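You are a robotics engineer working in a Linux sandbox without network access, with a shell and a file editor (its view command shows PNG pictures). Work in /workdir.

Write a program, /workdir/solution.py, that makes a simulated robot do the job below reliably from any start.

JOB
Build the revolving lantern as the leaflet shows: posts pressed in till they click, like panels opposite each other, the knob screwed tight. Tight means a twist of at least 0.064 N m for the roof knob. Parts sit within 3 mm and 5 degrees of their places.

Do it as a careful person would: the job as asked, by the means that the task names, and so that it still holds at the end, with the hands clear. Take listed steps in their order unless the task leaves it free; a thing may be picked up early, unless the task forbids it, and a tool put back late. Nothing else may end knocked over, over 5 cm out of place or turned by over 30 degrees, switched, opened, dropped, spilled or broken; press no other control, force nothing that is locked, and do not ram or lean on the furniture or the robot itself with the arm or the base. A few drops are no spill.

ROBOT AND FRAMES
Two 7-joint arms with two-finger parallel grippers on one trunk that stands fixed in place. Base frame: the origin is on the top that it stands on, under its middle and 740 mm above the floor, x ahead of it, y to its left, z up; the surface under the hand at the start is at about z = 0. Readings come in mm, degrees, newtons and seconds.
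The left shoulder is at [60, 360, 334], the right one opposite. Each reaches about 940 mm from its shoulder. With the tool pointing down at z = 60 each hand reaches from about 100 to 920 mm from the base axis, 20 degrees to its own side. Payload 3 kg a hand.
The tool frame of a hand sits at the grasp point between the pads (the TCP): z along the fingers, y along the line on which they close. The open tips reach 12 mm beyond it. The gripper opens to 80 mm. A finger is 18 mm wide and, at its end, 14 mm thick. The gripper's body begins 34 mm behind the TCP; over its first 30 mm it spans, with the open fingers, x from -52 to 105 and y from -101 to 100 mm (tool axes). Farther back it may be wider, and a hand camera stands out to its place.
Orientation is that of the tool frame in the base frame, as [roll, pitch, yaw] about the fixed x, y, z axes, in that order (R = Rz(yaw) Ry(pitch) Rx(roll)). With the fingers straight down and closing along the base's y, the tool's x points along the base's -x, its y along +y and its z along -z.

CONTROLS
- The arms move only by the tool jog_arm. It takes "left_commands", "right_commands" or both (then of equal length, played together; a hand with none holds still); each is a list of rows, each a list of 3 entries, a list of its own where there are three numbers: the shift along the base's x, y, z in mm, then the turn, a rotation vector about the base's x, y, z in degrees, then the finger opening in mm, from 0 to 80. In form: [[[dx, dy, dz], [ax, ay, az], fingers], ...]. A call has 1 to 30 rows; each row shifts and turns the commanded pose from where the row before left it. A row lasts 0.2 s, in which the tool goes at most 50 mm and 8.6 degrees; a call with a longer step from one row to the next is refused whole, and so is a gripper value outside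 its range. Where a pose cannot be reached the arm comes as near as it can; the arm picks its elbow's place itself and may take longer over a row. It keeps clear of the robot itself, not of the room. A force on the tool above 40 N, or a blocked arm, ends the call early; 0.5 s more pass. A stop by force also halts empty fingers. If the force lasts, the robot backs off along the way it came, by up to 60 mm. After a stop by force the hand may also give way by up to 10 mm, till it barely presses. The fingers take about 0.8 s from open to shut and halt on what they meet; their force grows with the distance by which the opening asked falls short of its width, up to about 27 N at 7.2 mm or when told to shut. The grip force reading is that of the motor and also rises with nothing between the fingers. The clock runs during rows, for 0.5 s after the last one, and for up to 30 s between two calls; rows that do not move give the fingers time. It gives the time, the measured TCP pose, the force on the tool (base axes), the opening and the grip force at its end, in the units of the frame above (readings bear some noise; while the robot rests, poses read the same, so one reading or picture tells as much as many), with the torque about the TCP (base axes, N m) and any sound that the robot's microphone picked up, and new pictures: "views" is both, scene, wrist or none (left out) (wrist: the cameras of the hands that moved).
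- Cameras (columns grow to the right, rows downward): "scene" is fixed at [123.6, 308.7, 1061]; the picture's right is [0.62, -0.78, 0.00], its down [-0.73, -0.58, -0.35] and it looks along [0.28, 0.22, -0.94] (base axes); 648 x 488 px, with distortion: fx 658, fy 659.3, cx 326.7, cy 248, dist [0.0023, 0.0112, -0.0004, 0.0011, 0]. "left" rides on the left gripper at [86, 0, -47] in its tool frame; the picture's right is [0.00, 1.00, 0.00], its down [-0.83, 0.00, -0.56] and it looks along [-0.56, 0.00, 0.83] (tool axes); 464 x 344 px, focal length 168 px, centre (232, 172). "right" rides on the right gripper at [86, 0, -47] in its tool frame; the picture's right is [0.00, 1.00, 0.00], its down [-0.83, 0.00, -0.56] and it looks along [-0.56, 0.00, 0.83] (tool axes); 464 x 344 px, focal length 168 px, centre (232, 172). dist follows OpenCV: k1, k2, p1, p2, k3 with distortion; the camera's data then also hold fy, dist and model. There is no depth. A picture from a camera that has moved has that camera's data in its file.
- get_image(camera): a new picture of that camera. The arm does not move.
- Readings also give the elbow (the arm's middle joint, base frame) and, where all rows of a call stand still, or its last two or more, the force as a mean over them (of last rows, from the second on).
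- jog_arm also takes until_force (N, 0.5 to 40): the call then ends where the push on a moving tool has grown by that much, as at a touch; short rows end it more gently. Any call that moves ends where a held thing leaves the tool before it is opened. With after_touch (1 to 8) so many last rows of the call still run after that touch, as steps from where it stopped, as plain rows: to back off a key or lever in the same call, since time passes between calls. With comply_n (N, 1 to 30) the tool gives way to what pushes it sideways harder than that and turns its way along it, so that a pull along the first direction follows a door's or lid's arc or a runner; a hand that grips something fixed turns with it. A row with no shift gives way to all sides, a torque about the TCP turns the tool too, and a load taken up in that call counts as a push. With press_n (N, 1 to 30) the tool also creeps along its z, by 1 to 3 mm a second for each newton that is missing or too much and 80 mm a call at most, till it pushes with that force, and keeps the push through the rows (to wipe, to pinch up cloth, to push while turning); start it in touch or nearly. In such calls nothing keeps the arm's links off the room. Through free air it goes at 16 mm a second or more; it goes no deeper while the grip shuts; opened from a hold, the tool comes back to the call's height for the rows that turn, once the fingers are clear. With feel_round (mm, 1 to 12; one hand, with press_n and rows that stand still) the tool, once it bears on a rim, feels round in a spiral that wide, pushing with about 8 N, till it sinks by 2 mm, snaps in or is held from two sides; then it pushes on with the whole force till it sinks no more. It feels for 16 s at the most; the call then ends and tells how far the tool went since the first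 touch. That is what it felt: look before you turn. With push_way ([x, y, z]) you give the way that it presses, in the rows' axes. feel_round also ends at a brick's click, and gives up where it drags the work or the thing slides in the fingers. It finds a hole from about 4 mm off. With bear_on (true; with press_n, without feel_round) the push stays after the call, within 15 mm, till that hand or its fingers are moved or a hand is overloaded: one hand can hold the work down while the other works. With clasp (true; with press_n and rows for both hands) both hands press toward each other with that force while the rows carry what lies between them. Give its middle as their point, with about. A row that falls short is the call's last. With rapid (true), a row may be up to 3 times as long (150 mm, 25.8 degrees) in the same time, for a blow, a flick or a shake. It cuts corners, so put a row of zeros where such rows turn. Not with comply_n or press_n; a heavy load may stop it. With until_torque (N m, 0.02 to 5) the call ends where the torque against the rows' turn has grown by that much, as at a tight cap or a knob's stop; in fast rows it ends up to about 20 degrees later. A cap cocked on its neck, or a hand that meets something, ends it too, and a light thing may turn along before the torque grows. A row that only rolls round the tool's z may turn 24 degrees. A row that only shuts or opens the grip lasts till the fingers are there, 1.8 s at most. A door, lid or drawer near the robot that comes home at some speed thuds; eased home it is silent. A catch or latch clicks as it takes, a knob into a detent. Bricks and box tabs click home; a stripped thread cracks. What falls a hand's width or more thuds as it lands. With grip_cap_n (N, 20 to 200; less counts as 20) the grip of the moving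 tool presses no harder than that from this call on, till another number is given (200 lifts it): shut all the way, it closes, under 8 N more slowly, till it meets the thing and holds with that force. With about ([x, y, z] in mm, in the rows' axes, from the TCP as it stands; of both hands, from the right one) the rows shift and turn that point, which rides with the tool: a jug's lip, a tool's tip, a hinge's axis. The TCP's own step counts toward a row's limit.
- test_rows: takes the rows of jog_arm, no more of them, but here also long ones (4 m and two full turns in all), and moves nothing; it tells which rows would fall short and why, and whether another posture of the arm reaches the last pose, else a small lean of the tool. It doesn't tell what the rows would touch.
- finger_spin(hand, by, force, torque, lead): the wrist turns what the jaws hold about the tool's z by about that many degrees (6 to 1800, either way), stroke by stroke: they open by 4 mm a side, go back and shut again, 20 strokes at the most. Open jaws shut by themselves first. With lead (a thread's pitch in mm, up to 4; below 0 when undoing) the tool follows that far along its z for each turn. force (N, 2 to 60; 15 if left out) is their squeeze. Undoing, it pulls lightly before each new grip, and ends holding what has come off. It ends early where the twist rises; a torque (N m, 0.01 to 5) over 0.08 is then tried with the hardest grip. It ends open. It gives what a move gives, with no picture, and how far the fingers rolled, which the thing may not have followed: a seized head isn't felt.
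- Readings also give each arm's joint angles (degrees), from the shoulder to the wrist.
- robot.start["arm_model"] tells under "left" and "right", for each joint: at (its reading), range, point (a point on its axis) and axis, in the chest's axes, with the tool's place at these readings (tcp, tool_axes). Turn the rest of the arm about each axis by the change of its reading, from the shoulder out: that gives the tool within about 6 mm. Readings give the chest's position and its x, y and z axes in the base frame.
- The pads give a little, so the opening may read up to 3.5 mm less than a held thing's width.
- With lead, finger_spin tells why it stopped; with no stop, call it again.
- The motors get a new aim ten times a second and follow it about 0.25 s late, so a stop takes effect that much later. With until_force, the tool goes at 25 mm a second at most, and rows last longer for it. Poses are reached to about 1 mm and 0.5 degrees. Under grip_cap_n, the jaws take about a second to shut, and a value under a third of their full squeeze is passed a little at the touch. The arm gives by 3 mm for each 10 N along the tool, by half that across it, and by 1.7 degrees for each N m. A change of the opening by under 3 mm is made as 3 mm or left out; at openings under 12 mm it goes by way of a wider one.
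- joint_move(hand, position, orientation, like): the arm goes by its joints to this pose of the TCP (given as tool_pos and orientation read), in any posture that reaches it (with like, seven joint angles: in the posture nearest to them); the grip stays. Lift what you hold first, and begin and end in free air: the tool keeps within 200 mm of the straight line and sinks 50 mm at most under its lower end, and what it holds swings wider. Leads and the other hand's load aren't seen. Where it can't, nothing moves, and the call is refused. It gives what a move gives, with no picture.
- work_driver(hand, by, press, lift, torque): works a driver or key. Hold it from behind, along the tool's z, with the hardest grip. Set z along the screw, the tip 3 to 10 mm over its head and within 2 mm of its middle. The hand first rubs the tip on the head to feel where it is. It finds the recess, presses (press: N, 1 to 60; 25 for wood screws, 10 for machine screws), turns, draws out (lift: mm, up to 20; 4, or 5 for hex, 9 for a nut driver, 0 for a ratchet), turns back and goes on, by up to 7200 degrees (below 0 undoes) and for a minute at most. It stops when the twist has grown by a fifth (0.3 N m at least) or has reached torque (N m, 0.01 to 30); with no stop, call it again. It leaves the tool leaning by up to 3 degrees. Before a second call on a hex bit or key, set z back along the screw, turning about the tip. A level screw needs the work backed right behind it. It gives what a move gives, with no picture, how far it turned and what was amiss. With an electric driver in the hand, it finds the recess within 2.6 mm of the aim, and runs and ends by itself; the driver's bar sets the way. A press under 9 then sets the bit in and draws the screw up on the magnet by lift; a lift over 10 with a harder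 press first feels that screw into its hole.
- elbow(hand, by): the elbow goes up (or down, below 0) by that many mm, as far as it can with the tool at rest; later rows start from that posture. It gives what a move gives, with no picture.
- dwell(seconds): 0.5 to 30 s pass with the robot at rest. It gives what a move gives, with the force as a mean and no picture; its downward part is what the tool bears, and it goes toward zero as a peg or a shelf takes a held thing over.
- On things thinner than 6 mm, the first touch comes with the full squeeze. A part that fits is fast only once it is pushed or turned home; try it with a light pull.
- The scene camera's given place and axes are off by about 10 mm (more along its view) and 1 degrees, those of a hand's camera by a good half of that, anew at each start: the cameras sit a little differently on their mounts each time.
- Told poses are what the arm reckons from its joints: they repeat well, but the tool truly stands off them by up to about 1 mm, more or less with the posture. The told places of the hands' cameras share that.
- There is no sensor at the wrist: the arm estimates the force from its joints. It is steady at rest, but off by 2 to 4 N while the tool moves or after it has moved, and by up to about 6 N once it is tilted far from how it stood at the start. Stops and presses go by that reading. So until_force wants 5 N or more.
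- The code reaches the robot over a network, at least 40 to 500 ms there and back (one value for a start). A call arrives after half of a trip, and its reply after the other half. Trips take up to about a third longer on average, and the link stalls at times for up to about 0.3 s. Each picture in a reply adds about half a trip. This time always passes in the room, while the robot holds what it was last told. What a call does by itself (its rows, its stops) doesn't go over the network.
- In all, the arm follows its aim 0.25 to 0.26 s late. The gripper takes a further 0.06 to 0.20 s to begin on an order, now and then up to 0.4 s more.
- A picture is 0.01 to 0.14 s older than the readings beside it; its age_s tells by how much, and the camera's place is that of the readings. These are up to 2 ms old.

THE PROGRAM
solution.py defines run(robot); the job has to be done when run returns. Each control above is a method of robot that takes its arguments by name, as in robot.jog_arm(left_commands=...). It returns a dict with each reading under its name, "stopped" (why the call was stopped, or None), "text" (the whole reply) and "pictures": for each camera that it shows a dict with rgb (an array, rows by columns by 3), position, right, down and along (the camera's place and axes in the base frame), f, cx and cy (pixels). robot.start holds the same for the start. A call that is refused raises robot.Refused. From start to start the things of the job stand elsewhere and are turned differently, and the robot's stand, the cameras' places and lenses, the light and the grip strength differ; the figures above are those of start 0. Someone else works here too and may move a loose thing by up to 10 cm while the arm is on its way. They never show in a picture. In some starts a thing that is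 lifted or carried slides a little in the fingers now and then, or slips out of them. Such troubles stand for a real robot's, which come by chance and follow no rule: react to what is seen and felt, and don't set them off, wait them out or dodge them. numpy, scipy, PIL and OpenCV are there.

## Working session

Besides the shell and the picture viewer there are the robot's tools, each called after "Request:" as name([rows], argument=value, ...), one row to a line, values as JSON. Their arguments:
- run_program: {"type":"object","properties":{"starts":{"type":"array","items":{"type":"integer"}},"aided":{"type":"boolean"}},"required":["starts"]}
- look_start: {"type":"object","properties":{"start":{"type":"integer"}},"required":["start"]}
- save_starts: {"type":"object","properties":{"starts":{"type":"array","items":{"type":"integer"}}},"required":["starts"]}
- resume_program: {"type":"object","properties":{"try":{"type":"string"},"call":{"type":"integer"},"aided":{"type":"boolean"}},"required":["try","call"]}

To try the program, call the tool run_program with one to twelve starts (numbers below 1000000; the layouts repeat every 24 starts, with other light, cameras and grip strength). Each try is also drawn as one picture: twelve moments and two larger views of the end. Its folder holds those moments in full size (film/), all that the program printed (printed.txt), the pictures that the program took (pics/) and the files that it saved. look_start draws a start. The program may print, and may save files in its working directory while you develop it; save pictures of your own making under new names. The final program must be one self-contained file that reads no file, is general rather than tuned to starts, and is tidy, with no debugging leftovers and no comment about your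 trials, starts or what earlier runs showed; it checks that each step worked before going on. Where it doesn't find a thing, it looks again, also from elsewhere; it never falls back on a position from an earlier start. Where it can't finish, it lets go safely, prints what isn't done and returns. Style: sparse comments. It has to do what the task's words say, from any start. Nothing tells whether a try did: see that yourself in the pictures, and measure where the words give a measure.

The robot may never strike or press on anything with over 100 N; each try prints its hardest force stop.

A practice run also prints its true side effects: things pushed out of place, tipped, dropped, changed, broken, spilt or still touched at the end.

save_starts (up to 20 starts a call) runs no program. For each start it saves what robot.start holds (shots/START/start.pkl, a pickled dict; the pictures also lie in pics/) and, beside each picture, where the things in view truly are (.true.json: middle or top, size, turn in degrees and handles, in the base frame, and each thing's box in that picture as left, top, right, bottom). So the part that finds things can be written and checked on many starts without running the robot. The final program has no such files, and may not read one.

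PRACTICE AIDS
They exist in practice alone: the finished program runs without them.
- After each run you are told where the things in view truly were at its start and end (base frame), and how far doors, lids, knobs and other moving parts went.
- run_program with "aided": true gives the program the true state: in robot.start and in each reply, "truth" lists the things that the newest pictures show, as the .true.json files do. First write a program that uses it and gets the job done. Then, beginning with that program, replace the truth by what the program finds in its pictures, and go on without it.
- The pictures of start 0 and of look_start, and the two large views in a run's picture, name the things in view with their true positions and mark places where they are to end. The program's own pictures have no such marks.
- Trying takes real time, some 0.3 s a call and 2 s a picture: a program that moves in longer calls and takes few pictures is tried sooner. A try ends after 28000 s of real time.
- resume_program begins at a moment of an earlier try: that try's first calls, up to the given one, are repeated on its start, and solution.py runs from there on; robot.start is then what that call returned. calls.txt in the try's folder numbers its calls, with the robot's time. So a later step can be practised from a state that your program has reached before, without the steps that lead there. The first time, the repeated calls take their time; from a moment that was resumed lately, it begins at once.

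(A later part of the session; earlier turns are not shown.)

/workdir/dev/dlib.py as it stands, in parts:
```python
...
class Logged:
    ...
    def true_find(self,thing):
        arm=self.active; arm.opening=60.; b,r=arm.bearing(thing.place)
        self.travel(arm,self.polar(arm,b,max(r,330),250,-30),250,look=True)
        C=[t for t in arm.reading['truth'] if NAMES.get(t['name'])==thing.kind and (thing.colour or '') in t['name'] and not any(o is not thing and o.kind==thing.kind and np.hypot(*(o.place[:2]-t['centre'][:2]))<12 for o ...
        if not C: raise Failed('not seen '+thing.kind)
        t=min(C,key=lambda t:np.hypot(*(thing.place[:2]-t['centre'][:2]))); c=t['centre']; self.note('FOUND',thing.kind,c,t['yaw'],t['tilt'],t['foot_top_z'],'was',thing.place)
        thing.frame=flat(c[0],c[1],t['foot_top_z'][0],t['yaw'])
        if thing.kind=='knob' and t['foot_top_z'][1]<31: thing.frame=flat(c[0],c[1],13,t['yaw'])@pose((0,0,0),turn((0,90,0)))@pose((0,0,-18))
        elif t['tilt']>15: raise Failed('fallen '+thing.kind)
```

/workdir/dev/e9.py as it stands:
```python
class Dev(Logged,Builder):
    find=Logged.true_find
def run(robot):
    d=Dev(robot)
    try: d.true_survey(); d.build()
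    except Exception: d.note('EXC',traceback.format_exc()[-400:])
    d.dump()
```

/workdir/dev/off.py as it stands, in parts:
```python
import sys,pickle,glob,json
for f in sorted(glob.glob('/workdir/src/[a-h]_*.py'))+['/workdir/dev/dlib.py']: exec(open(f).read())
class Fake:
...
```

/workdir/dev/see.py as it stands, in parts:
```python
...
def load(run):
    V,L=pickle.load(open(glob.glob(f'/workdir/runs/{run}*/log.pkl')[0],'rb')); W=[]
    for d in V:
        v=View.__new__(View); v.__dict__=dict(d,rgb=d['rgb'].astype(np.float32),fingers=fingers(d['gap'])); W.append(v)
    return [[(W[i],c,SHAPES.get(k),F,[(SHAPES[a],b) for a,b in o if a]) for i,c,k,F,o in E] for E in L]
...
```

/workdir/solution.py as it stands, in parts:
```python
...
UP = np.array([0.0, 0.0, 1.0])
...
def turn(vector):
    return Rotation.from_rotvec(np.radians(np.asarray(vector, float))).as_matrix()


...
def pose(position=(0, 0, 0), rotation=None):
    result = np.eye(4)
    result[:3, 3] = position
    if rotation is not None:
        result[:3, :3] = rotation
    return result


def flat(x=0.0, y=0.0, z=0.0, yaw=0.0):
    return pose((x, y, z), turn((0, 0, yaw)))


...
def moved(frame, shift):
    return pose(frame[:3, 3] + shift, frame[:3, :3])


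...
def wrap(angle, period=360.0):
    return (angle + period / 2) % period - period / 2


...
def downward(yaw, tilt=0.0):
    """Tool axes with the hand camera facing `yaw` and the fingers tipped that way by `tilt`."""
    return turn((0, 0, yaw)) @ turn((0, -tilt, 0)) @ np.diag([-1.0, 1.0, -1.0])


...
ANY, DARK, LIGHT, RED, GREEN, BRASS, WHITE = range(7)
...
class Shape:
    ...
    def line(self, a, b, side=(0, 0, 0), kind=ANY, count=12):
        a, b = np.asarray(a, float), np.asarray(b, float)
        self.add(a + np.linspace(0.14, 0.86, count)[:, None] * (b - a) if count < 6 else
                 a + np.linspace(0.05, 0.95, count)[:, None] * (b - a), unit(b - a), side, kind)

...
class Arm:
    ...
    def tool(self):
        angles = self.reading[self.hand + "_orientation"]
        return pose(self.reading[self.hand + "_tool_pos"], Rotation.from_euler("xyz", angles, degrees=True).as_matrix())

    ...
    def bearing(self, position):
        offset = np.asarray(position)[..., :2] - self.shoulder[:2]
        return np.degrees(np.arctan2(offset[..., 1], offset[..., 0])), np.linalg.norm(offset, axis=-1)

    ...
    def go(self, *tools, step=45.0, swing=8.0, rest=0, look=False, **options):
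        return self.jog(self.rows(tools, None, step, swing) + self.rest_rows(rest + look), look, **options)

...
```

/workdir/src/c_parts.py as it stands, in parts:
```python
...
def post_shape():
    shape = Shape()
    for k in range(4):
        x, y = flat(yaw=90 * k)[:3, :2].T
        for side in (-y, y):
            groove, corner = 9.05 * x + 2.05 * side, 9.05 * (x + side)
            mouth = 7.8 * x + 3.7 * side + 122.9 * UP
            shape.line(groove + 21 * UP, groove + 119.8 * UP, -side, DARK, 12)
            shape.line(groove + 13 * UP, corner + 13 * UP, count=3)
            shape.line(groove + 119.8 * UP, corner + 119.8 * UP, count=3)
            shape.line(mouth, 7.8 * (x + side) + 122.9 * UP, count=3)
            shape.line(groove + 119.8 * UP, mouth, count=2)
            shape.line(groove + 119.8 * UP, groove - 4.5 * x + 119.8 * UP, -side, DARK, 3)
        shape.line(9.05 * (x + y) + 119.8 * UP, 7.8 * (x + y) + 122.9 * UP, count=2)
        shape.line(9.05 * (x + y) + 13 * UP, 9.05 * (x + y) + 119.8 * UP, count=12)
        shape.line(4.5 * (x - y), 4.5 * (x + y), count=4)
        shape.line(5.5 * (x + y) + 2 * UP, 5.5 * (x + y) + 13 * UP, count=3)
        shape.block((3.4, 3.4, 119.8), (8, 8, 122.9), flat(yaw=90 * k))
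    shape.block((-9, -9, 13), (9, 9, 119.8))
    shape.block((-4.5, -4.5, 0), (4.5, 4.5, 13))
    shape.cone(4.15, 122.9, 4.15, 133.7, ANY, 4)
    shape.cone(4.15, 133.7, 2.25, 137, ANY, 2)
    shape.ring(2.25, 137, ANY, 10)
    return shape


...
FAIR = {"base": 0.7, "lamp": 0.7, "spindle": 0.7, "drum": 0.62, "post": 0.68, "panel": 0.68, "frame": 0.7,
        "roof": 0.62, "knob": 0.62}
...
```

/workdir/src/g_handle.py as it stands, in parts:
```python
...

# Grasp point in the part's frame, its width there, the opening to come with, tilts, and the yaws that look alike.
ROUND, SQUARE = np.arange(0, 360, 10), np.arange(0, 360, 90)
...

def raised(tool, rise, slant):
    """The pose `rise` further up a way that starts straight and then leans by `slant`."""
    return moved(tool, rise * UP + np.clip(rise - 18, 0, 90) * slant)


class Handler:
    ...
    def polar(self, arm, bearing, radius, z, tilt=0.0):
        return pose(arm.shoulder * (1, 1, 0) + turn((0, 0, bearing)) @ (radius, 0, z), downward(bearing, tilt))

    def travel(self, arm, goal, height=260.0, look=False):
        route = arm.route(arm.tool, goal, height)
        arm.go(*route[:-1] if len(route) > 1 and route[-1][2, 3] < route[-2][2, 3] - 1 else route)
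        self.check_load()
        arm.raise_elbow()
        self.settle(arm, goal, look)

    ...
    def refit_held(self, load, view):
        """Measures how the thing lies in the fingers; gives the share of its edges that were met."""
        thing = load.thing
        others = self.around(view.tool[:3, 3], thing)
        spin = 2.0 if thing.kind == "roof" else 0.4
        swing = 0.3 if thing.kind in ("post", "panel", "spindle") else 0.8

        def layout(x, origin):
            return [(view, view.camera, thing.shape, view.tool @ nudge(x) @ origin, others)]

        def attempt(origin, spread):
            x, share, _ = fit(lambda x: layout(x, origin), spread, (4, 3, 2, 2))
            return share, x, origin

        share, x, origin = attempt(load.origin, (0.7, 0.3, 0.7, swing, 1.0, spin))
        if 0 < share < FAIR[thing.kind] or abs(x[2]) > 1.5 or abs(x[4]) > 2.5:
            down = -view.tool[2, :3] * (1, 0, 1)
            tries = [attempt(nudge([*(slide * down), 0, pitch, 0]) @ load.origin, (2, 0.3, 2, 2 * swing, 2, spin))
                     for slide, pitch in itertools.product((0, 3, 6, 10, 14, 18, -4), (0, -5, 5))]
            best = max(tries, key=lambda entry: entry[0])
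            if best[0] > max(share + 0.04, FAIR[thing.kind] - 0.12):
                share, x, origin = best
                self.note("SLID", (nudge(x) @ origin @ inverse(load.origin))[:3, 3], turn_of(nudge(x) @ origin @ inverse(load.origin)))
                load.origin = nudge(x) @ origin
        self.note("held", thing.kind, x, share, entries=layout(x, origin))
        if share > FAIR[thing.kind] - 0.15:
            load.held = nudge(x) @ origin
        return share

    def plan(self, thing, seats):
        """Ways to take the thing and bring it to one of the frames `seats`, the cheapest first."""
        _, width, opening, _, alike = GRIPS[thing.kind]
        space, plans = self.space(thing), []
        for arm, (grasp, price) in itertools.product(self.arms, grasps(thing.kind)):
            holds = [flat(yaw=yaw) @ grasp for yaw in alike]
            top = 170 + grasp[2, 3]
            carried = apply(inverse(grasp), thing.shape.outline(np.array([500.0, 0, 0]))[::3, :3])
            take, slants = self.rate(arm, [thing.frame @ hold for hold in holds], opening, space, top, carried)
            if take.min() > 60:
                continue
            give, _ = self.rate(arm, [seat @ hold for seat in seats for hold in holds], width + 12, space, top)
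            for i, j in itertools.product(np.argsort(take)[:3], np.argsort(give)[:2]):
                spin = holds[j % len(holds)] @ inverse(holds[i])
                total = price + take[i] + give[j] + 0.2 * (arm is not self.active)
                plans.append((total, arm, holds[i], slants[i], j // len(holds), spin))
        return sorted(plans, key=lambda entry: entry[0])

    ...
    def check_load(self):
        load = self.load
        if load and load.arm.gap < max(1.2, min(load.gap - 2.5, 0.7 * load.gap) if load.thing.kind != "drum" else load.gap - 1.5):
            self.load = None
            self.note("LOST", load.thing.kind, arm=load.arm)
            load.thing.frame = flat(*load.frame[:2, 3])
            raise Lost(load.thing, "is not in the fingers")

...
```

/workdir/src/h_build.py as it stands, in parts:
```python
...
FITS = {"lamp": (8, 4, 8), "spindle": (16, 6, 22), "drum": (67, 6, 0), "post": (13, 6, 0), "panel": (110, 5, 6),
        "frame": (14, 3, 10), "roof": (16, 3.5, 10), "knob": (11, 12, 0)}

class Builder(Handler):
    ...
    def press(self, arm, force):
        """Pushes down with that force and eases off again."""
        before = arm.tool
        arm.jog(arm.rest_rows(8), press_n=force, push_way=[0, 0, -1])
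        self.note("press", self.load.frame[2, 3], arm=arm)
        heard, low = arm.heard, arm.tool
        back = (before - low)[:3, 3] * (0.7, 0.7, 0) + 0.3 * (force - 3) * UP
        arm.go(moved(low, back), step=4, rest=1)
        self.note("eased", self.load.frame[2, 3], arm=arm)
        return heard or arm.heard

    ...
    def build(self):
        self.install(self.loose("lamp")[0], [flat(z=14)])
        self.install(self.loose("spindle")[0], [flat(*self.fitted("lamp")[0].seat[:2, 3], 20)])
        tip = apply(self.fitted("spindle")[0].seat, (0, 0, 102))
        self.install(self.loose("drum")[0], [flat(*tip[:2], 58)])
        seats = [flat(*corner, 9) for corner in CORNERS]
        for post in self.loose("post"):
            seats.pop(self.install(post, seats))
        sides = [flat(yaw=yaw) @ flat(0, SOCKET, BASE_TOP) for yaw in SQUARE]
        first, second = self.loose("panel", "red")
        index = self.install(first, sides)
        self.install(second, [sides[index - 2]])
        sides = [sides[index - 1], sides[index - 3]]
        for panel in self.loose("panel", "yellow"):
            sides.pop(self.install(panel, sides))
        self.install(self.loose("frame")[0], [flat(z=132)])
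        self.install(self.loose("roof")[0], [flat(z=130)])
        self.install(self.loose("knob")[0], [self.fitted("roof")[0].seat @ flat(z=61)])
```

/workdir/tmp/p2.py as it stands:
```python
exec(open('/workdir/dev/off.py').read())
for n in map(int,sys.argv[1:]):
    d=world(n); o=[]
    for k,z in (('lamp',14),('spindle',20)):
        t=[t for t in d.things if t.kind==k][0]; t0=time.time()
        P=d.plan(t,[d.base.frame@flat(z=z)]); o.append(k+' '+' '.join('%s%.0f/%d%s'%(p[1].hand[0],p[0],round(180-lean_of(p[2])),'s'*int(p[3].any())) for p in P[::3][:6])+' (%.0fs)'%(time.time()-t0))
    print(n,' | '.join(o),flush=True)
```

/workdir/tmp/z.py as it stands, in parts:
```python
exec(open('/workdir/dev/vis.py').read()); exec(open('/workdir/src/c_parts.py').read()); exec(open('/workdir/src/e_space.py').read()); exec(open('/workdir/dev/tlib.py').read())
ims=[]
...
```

View /workdir/tmp/a.png

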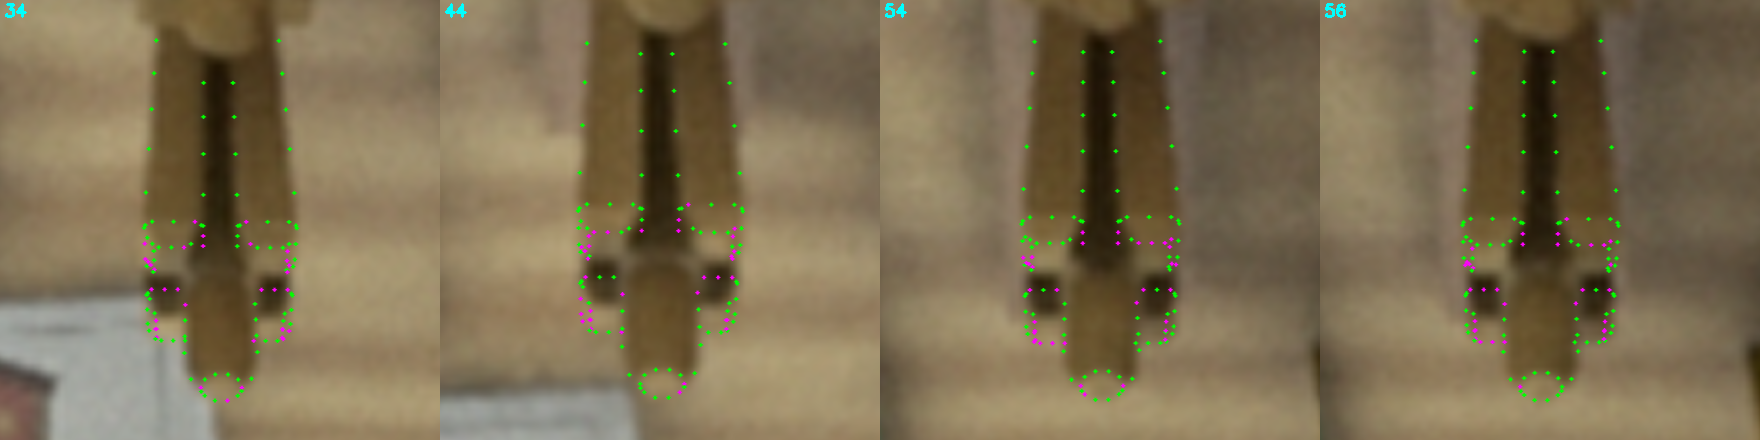

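```bash
cd /workdir; python3 - <<'E'
s=open('src/c_parts.py').read()
s=s.replace("shape.line(groove + 119.8 * UP, groove - 4.5 * x + 119.8 * UP, -side, DARK, 3)","shape.line(mouth, mouth - 3.4 * x, -side, DARK, 3)")
open('src/c_parts.py','w').write(s)
s=open('src/g_handle.py').read()
a=s.index('# Grasp point in'); b=s.index('def raised')
s=s[:a]+'''# Grasp points in the part's frame (the surest first), its width there, the opening to come with, the hand's tilts,
# and the yaws at which the part looks alike.
ROUND, SQUARE = np.arange(0, 360, 10), np.arange(0, 360, 90)
GRIPS = {"lamp": ([(0, 0, 21)], 36, 54, (0, -12, 12, -24, -34, -42, -47), ROUND),
         "spindle": ([(0, 0, 76), (0, 0, 102.5)], 6, 26, (0, -12, 12, -24, -34, -44), ROUND),
         "drum": ([(0, 0, 39)], 56, 76, (0, -12, 12), ROUND),
         "post": ([(0, 0, 108), (0, 0, 114)], 18, 36, (0, -10, 10, -20, -35), SQUARE),
         "panel": ([(0, 0, 91), (0, 0, 101)], 3, 18, (0, -10, 10, -20), (0, 180)),
         "frame": ([(0, 54, 12.3)], 28, 48, (0, -10, 10, -20, -32), SQUARE),
         "roof": ([(0, 0, 55.5)], 22, 42, (0, -10, 10, -20), SQUARE),
         "knob": ([(0, 0, 13)], 26, 44, (0,), ROUND)}


def tip_depth(tilt):
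    return 12 * np.cos(np.radians(tilt)) + 9 * abs(np.sin(np.radians(tilt)))


def grasps(kind):
    """Tool poses in the part's frame, each with its price."""
    points, _, _, tilts, _ = GRIPS[kind]
    yaws = {"frame": (0, 180), "roof": (0, 15, -15, 30, -30)}.get(kind, (0,))
    for (rank, point), tilt, yaw in itertools.product(enumerate(points), tilts, yaws):
        shift = np.zeros(3)
        if kind in ("lamp", "frame", "roof") or (kind == "spindle" and rank):
            shift[[0, 2]] = -(10 if kind == "lamp" else 6) * np.sin(np.radians(tilt)), tip_depth(tilt) - 12
        yield pose(point + turn((0, 0, yaw)) @ shift, downward(yaw, tilt)), 3 * rank + abs(tilt) / 12 + abs(wrap(yaw, 180)) / 30


'''+s[b:]
s=s.replace('''        if 0 < share < FAIR[thing.kind] or abs(x[2]) > 1.5 or abs(x[4]) > 2.5:
''','''        if share > 0:
''').replace("load.gap - 2.5, 0.7 * load.gap) if","load.gap - 2.5, 0.7 * load.gap, GRIPS[load.thing.kind][1] - 4) if")
s=s.replace("            top = 170 + grasp[2, 3]\n","            top = 170 + grasp[2, 3]\n")
open('src/g_handle.py','w').write(s)
s=open('src/h_build.py').read()
s=s.replace('''        before = arm.tool
''','').replace('''        heard, low = arm.heard, arm.tool
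        back = (before - low)[:3, 3] * (0.7, 0.7, 0) + 0.3 * (force - 3) * UP
        arm.go(moved(low, back), step=4, rest=1)
''','''        heard = arm.heard
        arm.go(moved(arm.tool, 0.36 * force * UP), step=4, rest=1)
''').replace("[flat(z=130)]","[flat(z=136)]").replace('"roof": (16, 3.5, 10)','"roof": (10, 3, 10)')
open('src/h_build.py','w').write(s)
s=open('dev/dlib.py').read()
s=s.replace("arm=self.active; arm.opening=60.; b,r=arm.bearing(thing.place)\n        self.travel(arm,self.polar(arm,b,max(r,330),250,-30),250,look=True)","arm=self.active; arm.opening=60.; arm.go(moved(arm.tool,UP*max(1,170-arm.tool[2,3])),rest=2,look=True)")
open('dev/dlib.py','w').write(s)
E
cat src/[a-h]_*.py dev/dlib.py dev/e9.py > solution.py
(python3 tmp/p2.py 2 3 4 5 6 8 10 > tmp/o1 & python3 tmp/p2.py 13 16 17 18 20 22 23 > tmp/o2; wait; cat tmp/o1 tmp/o2 | cut -c1-150)
```

```text
2 lamp l5/42 l5/34s l5/42 l5/24s l5/34s l7/24s (1s) | spindle r4/0 r5/0 r6/0 r7/12 r9/0 r12/12 (1s)
3 lamp l7/42s l7/42 l10/34s l13/47s l14/47s l88/34 (1s) | spindle r6/0 r7/12 r7/0 r7/0 r11/0 r11/0 (1s)
4 lamp l6/42s l7/42s r8/12 l9/34s r15/12 l17/47s (1s) | spindle r4/0 r5/0 r8/12 r8/0 r8/0 l10/44 (2s)
5 lamp l6/42s l7/42s l7/42s l8/34s l14/47s l15/47s (1s) | spindle r3/12 r3/12 r4/0 r4/0 r6/12 r6/12 (3s)
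6 lamp l5/34s r6/12 l7/24s l7/42s l8/34s l8/24s (1s) | spindle r3/0 r3/0 r4/0 r6/12 r7/12 r8/0 (2s)
8 lamp  (0s) | spindle l7/0 l8/24 l8/12 l8/0 l9/12 l9/12 (2s)
10 lamp r4/0 r4/12 l4/42 r5/0 l5/34s l5/34s (1s) | spindle l12/44 r13/12 l18/44s l20/44s l72/44 r73/12 (1s)
13 lamp l6/42s l6/42s l8/34s l8/34s l13/47s l13/47s (1s) | spindle r2/12 r2/12 r3/24 r3/24 r4/34 r4/34 (4s)
16 lamp l5/42s l5/42s l7/34s l7/34s l13/47s l13/47s (1s) | spindle r5/0 r5/0 r6/0 r6/0 r7/12 r10/0 (1s)
17 lamp r2/0 r2/0 r2/12 r3/12 r3/12 r5/12 (2s) | spindle r4/0 r4/0 r8/12 r8/0 r8/0 l10/44 (2s)
18 lamp l6/42s l6/42s r6/12 l6/34s l7/34s l7/34s (1s) | spindle r2/12 r2/12 r3/12 r4/24 r5/12 r5/0 (3s)
20 lamp r3/12 r4/12 r7/0 r8/0 l18/42s l19/47s (1s) | spindle r7/12 r10/12 l15/44 l16/44 l72/44 l72/44 (1s)
22 lamp r4/12 r4/12 l5/42 l6/34 l6/12s l6/34 (1s) | spindle r9/12 l14/44s l15/44 l16/44 l17/34 r17/34s (1s)
23 lamp r2/12 r2/12 r4/0 r4/0 l5/42s l5/34s (1s) | spindle r2/12 r2/12 r3/24 r3/24 r4/12 r4/34 (2s)
```

Request:
run_program(starts=[3,14,22], aided=true)

```text
start 3: the program ran to its end; ended at 159 s after 98 calls; force stops 0; side effects: none; picture: runs/015_start3/film.png
truly, at the start (base frame, mm): lantern base middle [241.0, -12.0, 11.0], turned -99.0 degrees; red lantern panel middle [375.0, 475.0, 59.0], turned -82.0 degrees; yellow lantern panel middle [454.0, 486.0, 59.0], turned -82.0 degrees; red lantern panel middle [415.0, 480.0, 59.0], turned -82.0 degrees; yellow lantern panel middle [494.0, 492.0, 59.0], turned -82.0 degrees; round lamp middle [162.0, 435.0, 12.0], turned -45.0 degrees; brass spindle middle [238.0, 353.0, 56.0], turned -89.0 degrees; picture drum middle [413.0, 24.0, 29.0], turned 158.0 degrees; top frame middle [210.0, 216.0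, 6.0], turned 0.0 degrees; lantern roof middle [386.0, 194.0, 36.0], turned 174.0 degrees; grooved post middle [418.0, 357.0, 75.0], turned -89.0 degrees; grooved post middle [373.0, 356.0, 75.0], turned -89.0 degrees; grooved post middle [328.0, 355.0, 75.0], turned -89.0 degrees; grooved post middle [283.0, 354.0, 75.0], turned -89.0 degrees; roof knob middle [319.0, 421.0, 13.0], turned -117.0 degrees; lantern leaflet middle [629.0, 195.0, 133.0], turned -94.0 degrees
truly, at the end (base frame, mm): lantern base middle [241.0, -12.0, 11.0], turned -99.0 degrees; red lantern panel middle [375.0, 475.0, 59.0], turned -82.0 degrees; yellow lantern panel middle [454.0, 486.0, 59.0], turned -82.0 degrees; red lantern panel middle [415.0, 480.0, 59.0], turned -82.0 degrees; yellow lantern panel middle [494.0, 492.0, 59.0], turned -82.0 degrees; round lamp middle [241.0, -13.0, 26.0], turned 150.0 degrees; brass spindle middle [238.0, 353.0, 56.0], turned -89.0 degrees; picture drum middle [413.0, 24.0, 29.0], turned 158.0 degrees; top frame middle [210.0, 216.0, 6.0], turned 0.0 degrees; lantern roof middle [386.0, 194.0, 36.0], turned 174.0 degrees; grooved post middle [418.0, 357.0, 75.0], turned -89.0 degrees; grooved post middle [373.0, 356.0, 75.0], turned -89.0 degrees; grooved post middle [328.0, 355.0, 75.0], turned -89.0 degrees; grooved post middle [283.0, 354.0, 75.0], turned -89.0 degrees; roof knob middle [319.0, 421.0, 13.0], turned -117.0 degrees; steel gear middle [340.0, -705.0, 9.0], turned -81.0 degrees

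start 14: the program ran to its end; ended at 274 s after 136 calls; force stops 0; side effects: lt drum is still touched; picture: runs/015_start14/film.png
truly, at the start (base frame, mm): lantern base middle [216.0, 210.0, 11.0], turned -136.0 degrees; red lantern panel middle [415.0, 691.0, 59.0], turned -102.0 degrees; yellow lantern panel middle [493.0, 673.0, 59.0], turned -102.0 degrees; red lantern panel middle [454.0, 682.0, 59.0], turned -102.0 degrees; yellow lantern panel middle [532.0, 665.0, 59.0], turned -102.0 degrees; round lamp middle [156.0, 655.0, 12.0], turned 98.0 degrees; brass spindle middle [171.0, 573.0, 56.0], turned -89.0 degrees; picture drum middle [429.0, 146.0, 29.0], turned -67.0 degrees; top frame middle [268.0, 440.0, 6.0], turned 169.0 degrees; lantern roof middle [440.0, 380.0, 36.0], turned -178.0 degrees; grooved post middle [351.0, 576.0, 75.0], turned -89.0 degrees; grooved post middle [306.0, 575.0, 75.0], turned -89.0 degrees; grooved post middle [261.0, 574.0, 75.0], turned -89.0 degrees; grooved post middle [216.0, 574.0, 75.0], turned -89.0 degrees; roof knob middle [490.0, 513.0, 13.0], turned -102.0 degrees; feed guide middle [421.0, -45.0, 46.0], turned -90.0 degrees
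truly, at the end (base frame, mm): lantern base middle [216.0, 210.0, 11.0], turned -136.0 degrees; red lantern panel middle [415.0, 691.0, 59.0], turned -102.0 degrees; yellow lantern panel middle [493.0, 673.0, 59.0], turned -102.0 degrees; red lantern panel middle [454.0, 682.0, 59.0], turned -102.0 degrees; yellow lantern panel middle [532.0, 665.0, 59.0], turned -102.0 degrees; round lamp middle [216.0, 211.0, 26.0], turned -51.0 degrees; brass spindle middle [217.0, 208.0, 72.0], turned 65.0 degrees; picture drum middle [216.0, 210.0, 173.0], turned -32.0 degrees; top frame middle [268.0, 440.0, 6.0], turned 169.0 degrees; lantern roof middle [440.0, 380.0, 36.0], turned -178.0 degrees; grooved post middle [351.0, 576.0, 75.0], turned -89.0 degrees; grooved post middle [306.0, 575.0, 75.0], turned -89.0 degrees; grooved post middle [261.0, 574.0, 75.0], turned -89.0 degrees; grooved post middle [216.0, 574.0, 75.0], turned -89.0 degrees; roof knob middle [490.0, 513.0, 13.0], turned -102.0 degrees; bronze bush middle [235.0, 50.0, 11.0], turned -90.0 degrees

start 22: the program ran to its end; ended at 46 s after 25 calls; force stops 0; side effects: none; picture: runs/015_start22/film.png
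truly, at the start (base frame, mm): lantern base middle [199.0, -163.0, 11.0], turned -6.0 degrees; red lantern panel middle [445.0, 248.0, 59.0], turned -77.0 degrees; yellow lantern panel middle [523.0, 266.0, 59.0], turned -77.0 degrees; red lantern panel middle [484.0, 257.0, 59.0], turned -77.0 degrees; yellow lantern panel middle [562.0, 274.0, 59.0], turned -77.0 degrees; round lamp middle [294.0, 300.0, 12.0], turned -159.0 degrees; brass spindle middle [162.0, 234.0, 56.0], turned -93.0 degrees; picture drum middle [481.0, -171.0, 29.0], turned 165.0 degrees; top frame middle [179.0, 65.0, 6.0], turned -37.0 degrees; lantern roof middle [430.0, 28.0, 36.0], turned -91.0 degrees; grooved post middle [342.0, 225.0, 75.0], turned -93.0 degrees; grooved post middle [297.0, 228.0, 75.0], turned -93.0 degrees; grooved post middle [252.0, 230.0, 75.0], turned -93.0 degrees; grooved post middle [207.0, 232.0, 75.0], turned -93.0 degrees; roof knob middle [226.0, 323.0, 13.0], turned -6.0 degrees; lantern leaflet middle [644.0, -36.0, 133.0], turned -93.0 degrees
truly, at the end (base frame, mm): lantern base middle [199.0, -163.0, 11.0], turned -6.0 degrees; red lantern panel middle [445.0, 248.0, 59.0], turned -77.0 degrees; yellow lantern panel middle [523.0, 266.0, 59.0], turned -77.0 degrees; red lantern panel middle [484.0, 257.0, 59.0], turned -77.0 degrees; yellow lantern panel middle [562.0, 274.0, 59.0], turned -77.0 degrees; round lamp middle [294.0, 300.0, 12.0], turned -159.0 degrees; brass spindle middle [162.0, 234.0, 56.0], turned -93.0 degrees; picture drum middle [481.0, -171.0, 29.0], turned 165.0 degrees; top frame middle [179.0, 65.0, 6.0], turned -37.0 degrees; lantern roof middle [430.0, 28.0, 36.0], turned -91.0 degrees; grooved post middle [342.0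, 225.0, 75.0], turned -93.0 degrees; grooved post middle [297.0, 228.0, 75.0], turned -93.0 degrees; grooved post middle [252.0, 230.0, 75.0], turned -93.0 degrees; grooved post middle [207.0, 232.0, 75.0], turned -93.0 degrees; roof knob middle [226.0, 323.0, 13.0], turned -6.0 degrees; bridge plate middle [305.0, -760.0, 6.0], turned 0.0 degrees
```

```bash
cd /workdir; ls; ls runs 2>/dev/null | tail -20; wc -l src/*.py dev/*.py; cat tmp/n.sh
```

```text
dev
pics
runs
shots
solution.py
src
start0
tmp
006_start14
006_start2
006_start6
007_start2
008_start3
009_start3
010_start17
011_start41
012_start20
012_start23
012_start6
013_start23
013_start6
014_start12
014_start20
014_start3
014_start30
015_start14
015_start22
015_start3
   80 src/a_geom.py
  216 src/b_vision.py
  173 src/c_parts.py
  179 src/d_arm.py
   76 src/e_space.py
  299 src/g_handle.py
  210 src/h_build.py
   68 dev/dlib.py
   35 dev/e1.py
   34 dev/e10.py
   31 dev/e2.py
   24 dev/e3.py
   38 dev/e4.py
   48 dev/e5.py
   29 dev/e6.py
   22 dev/e7.py
   36 dev/e8.py
    7 dev/e9.py
   23 dev/mont.py
   13 dev/off.py
   75 dev/see.py
   14 dev/tlib.py
   80 dev/vis.py
   59 dev/xlib.py
   20 dev/ylib.py
 1889 total
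#!/bin/bash
# usage: n.sh run [pattern]
sed 's/stopped in row \([0-9]*\) ([a-z]* hand): the force on the tool changed by as much as was asked; the commanded.*/TOUCH\1/; s/ M\[[^]]*\]//; s/; the commanded pose.*//; s/  */ /g' runs/$1*/notes.txt | grep -E "${2:-.}" | cut -c1-${3:-170}
```

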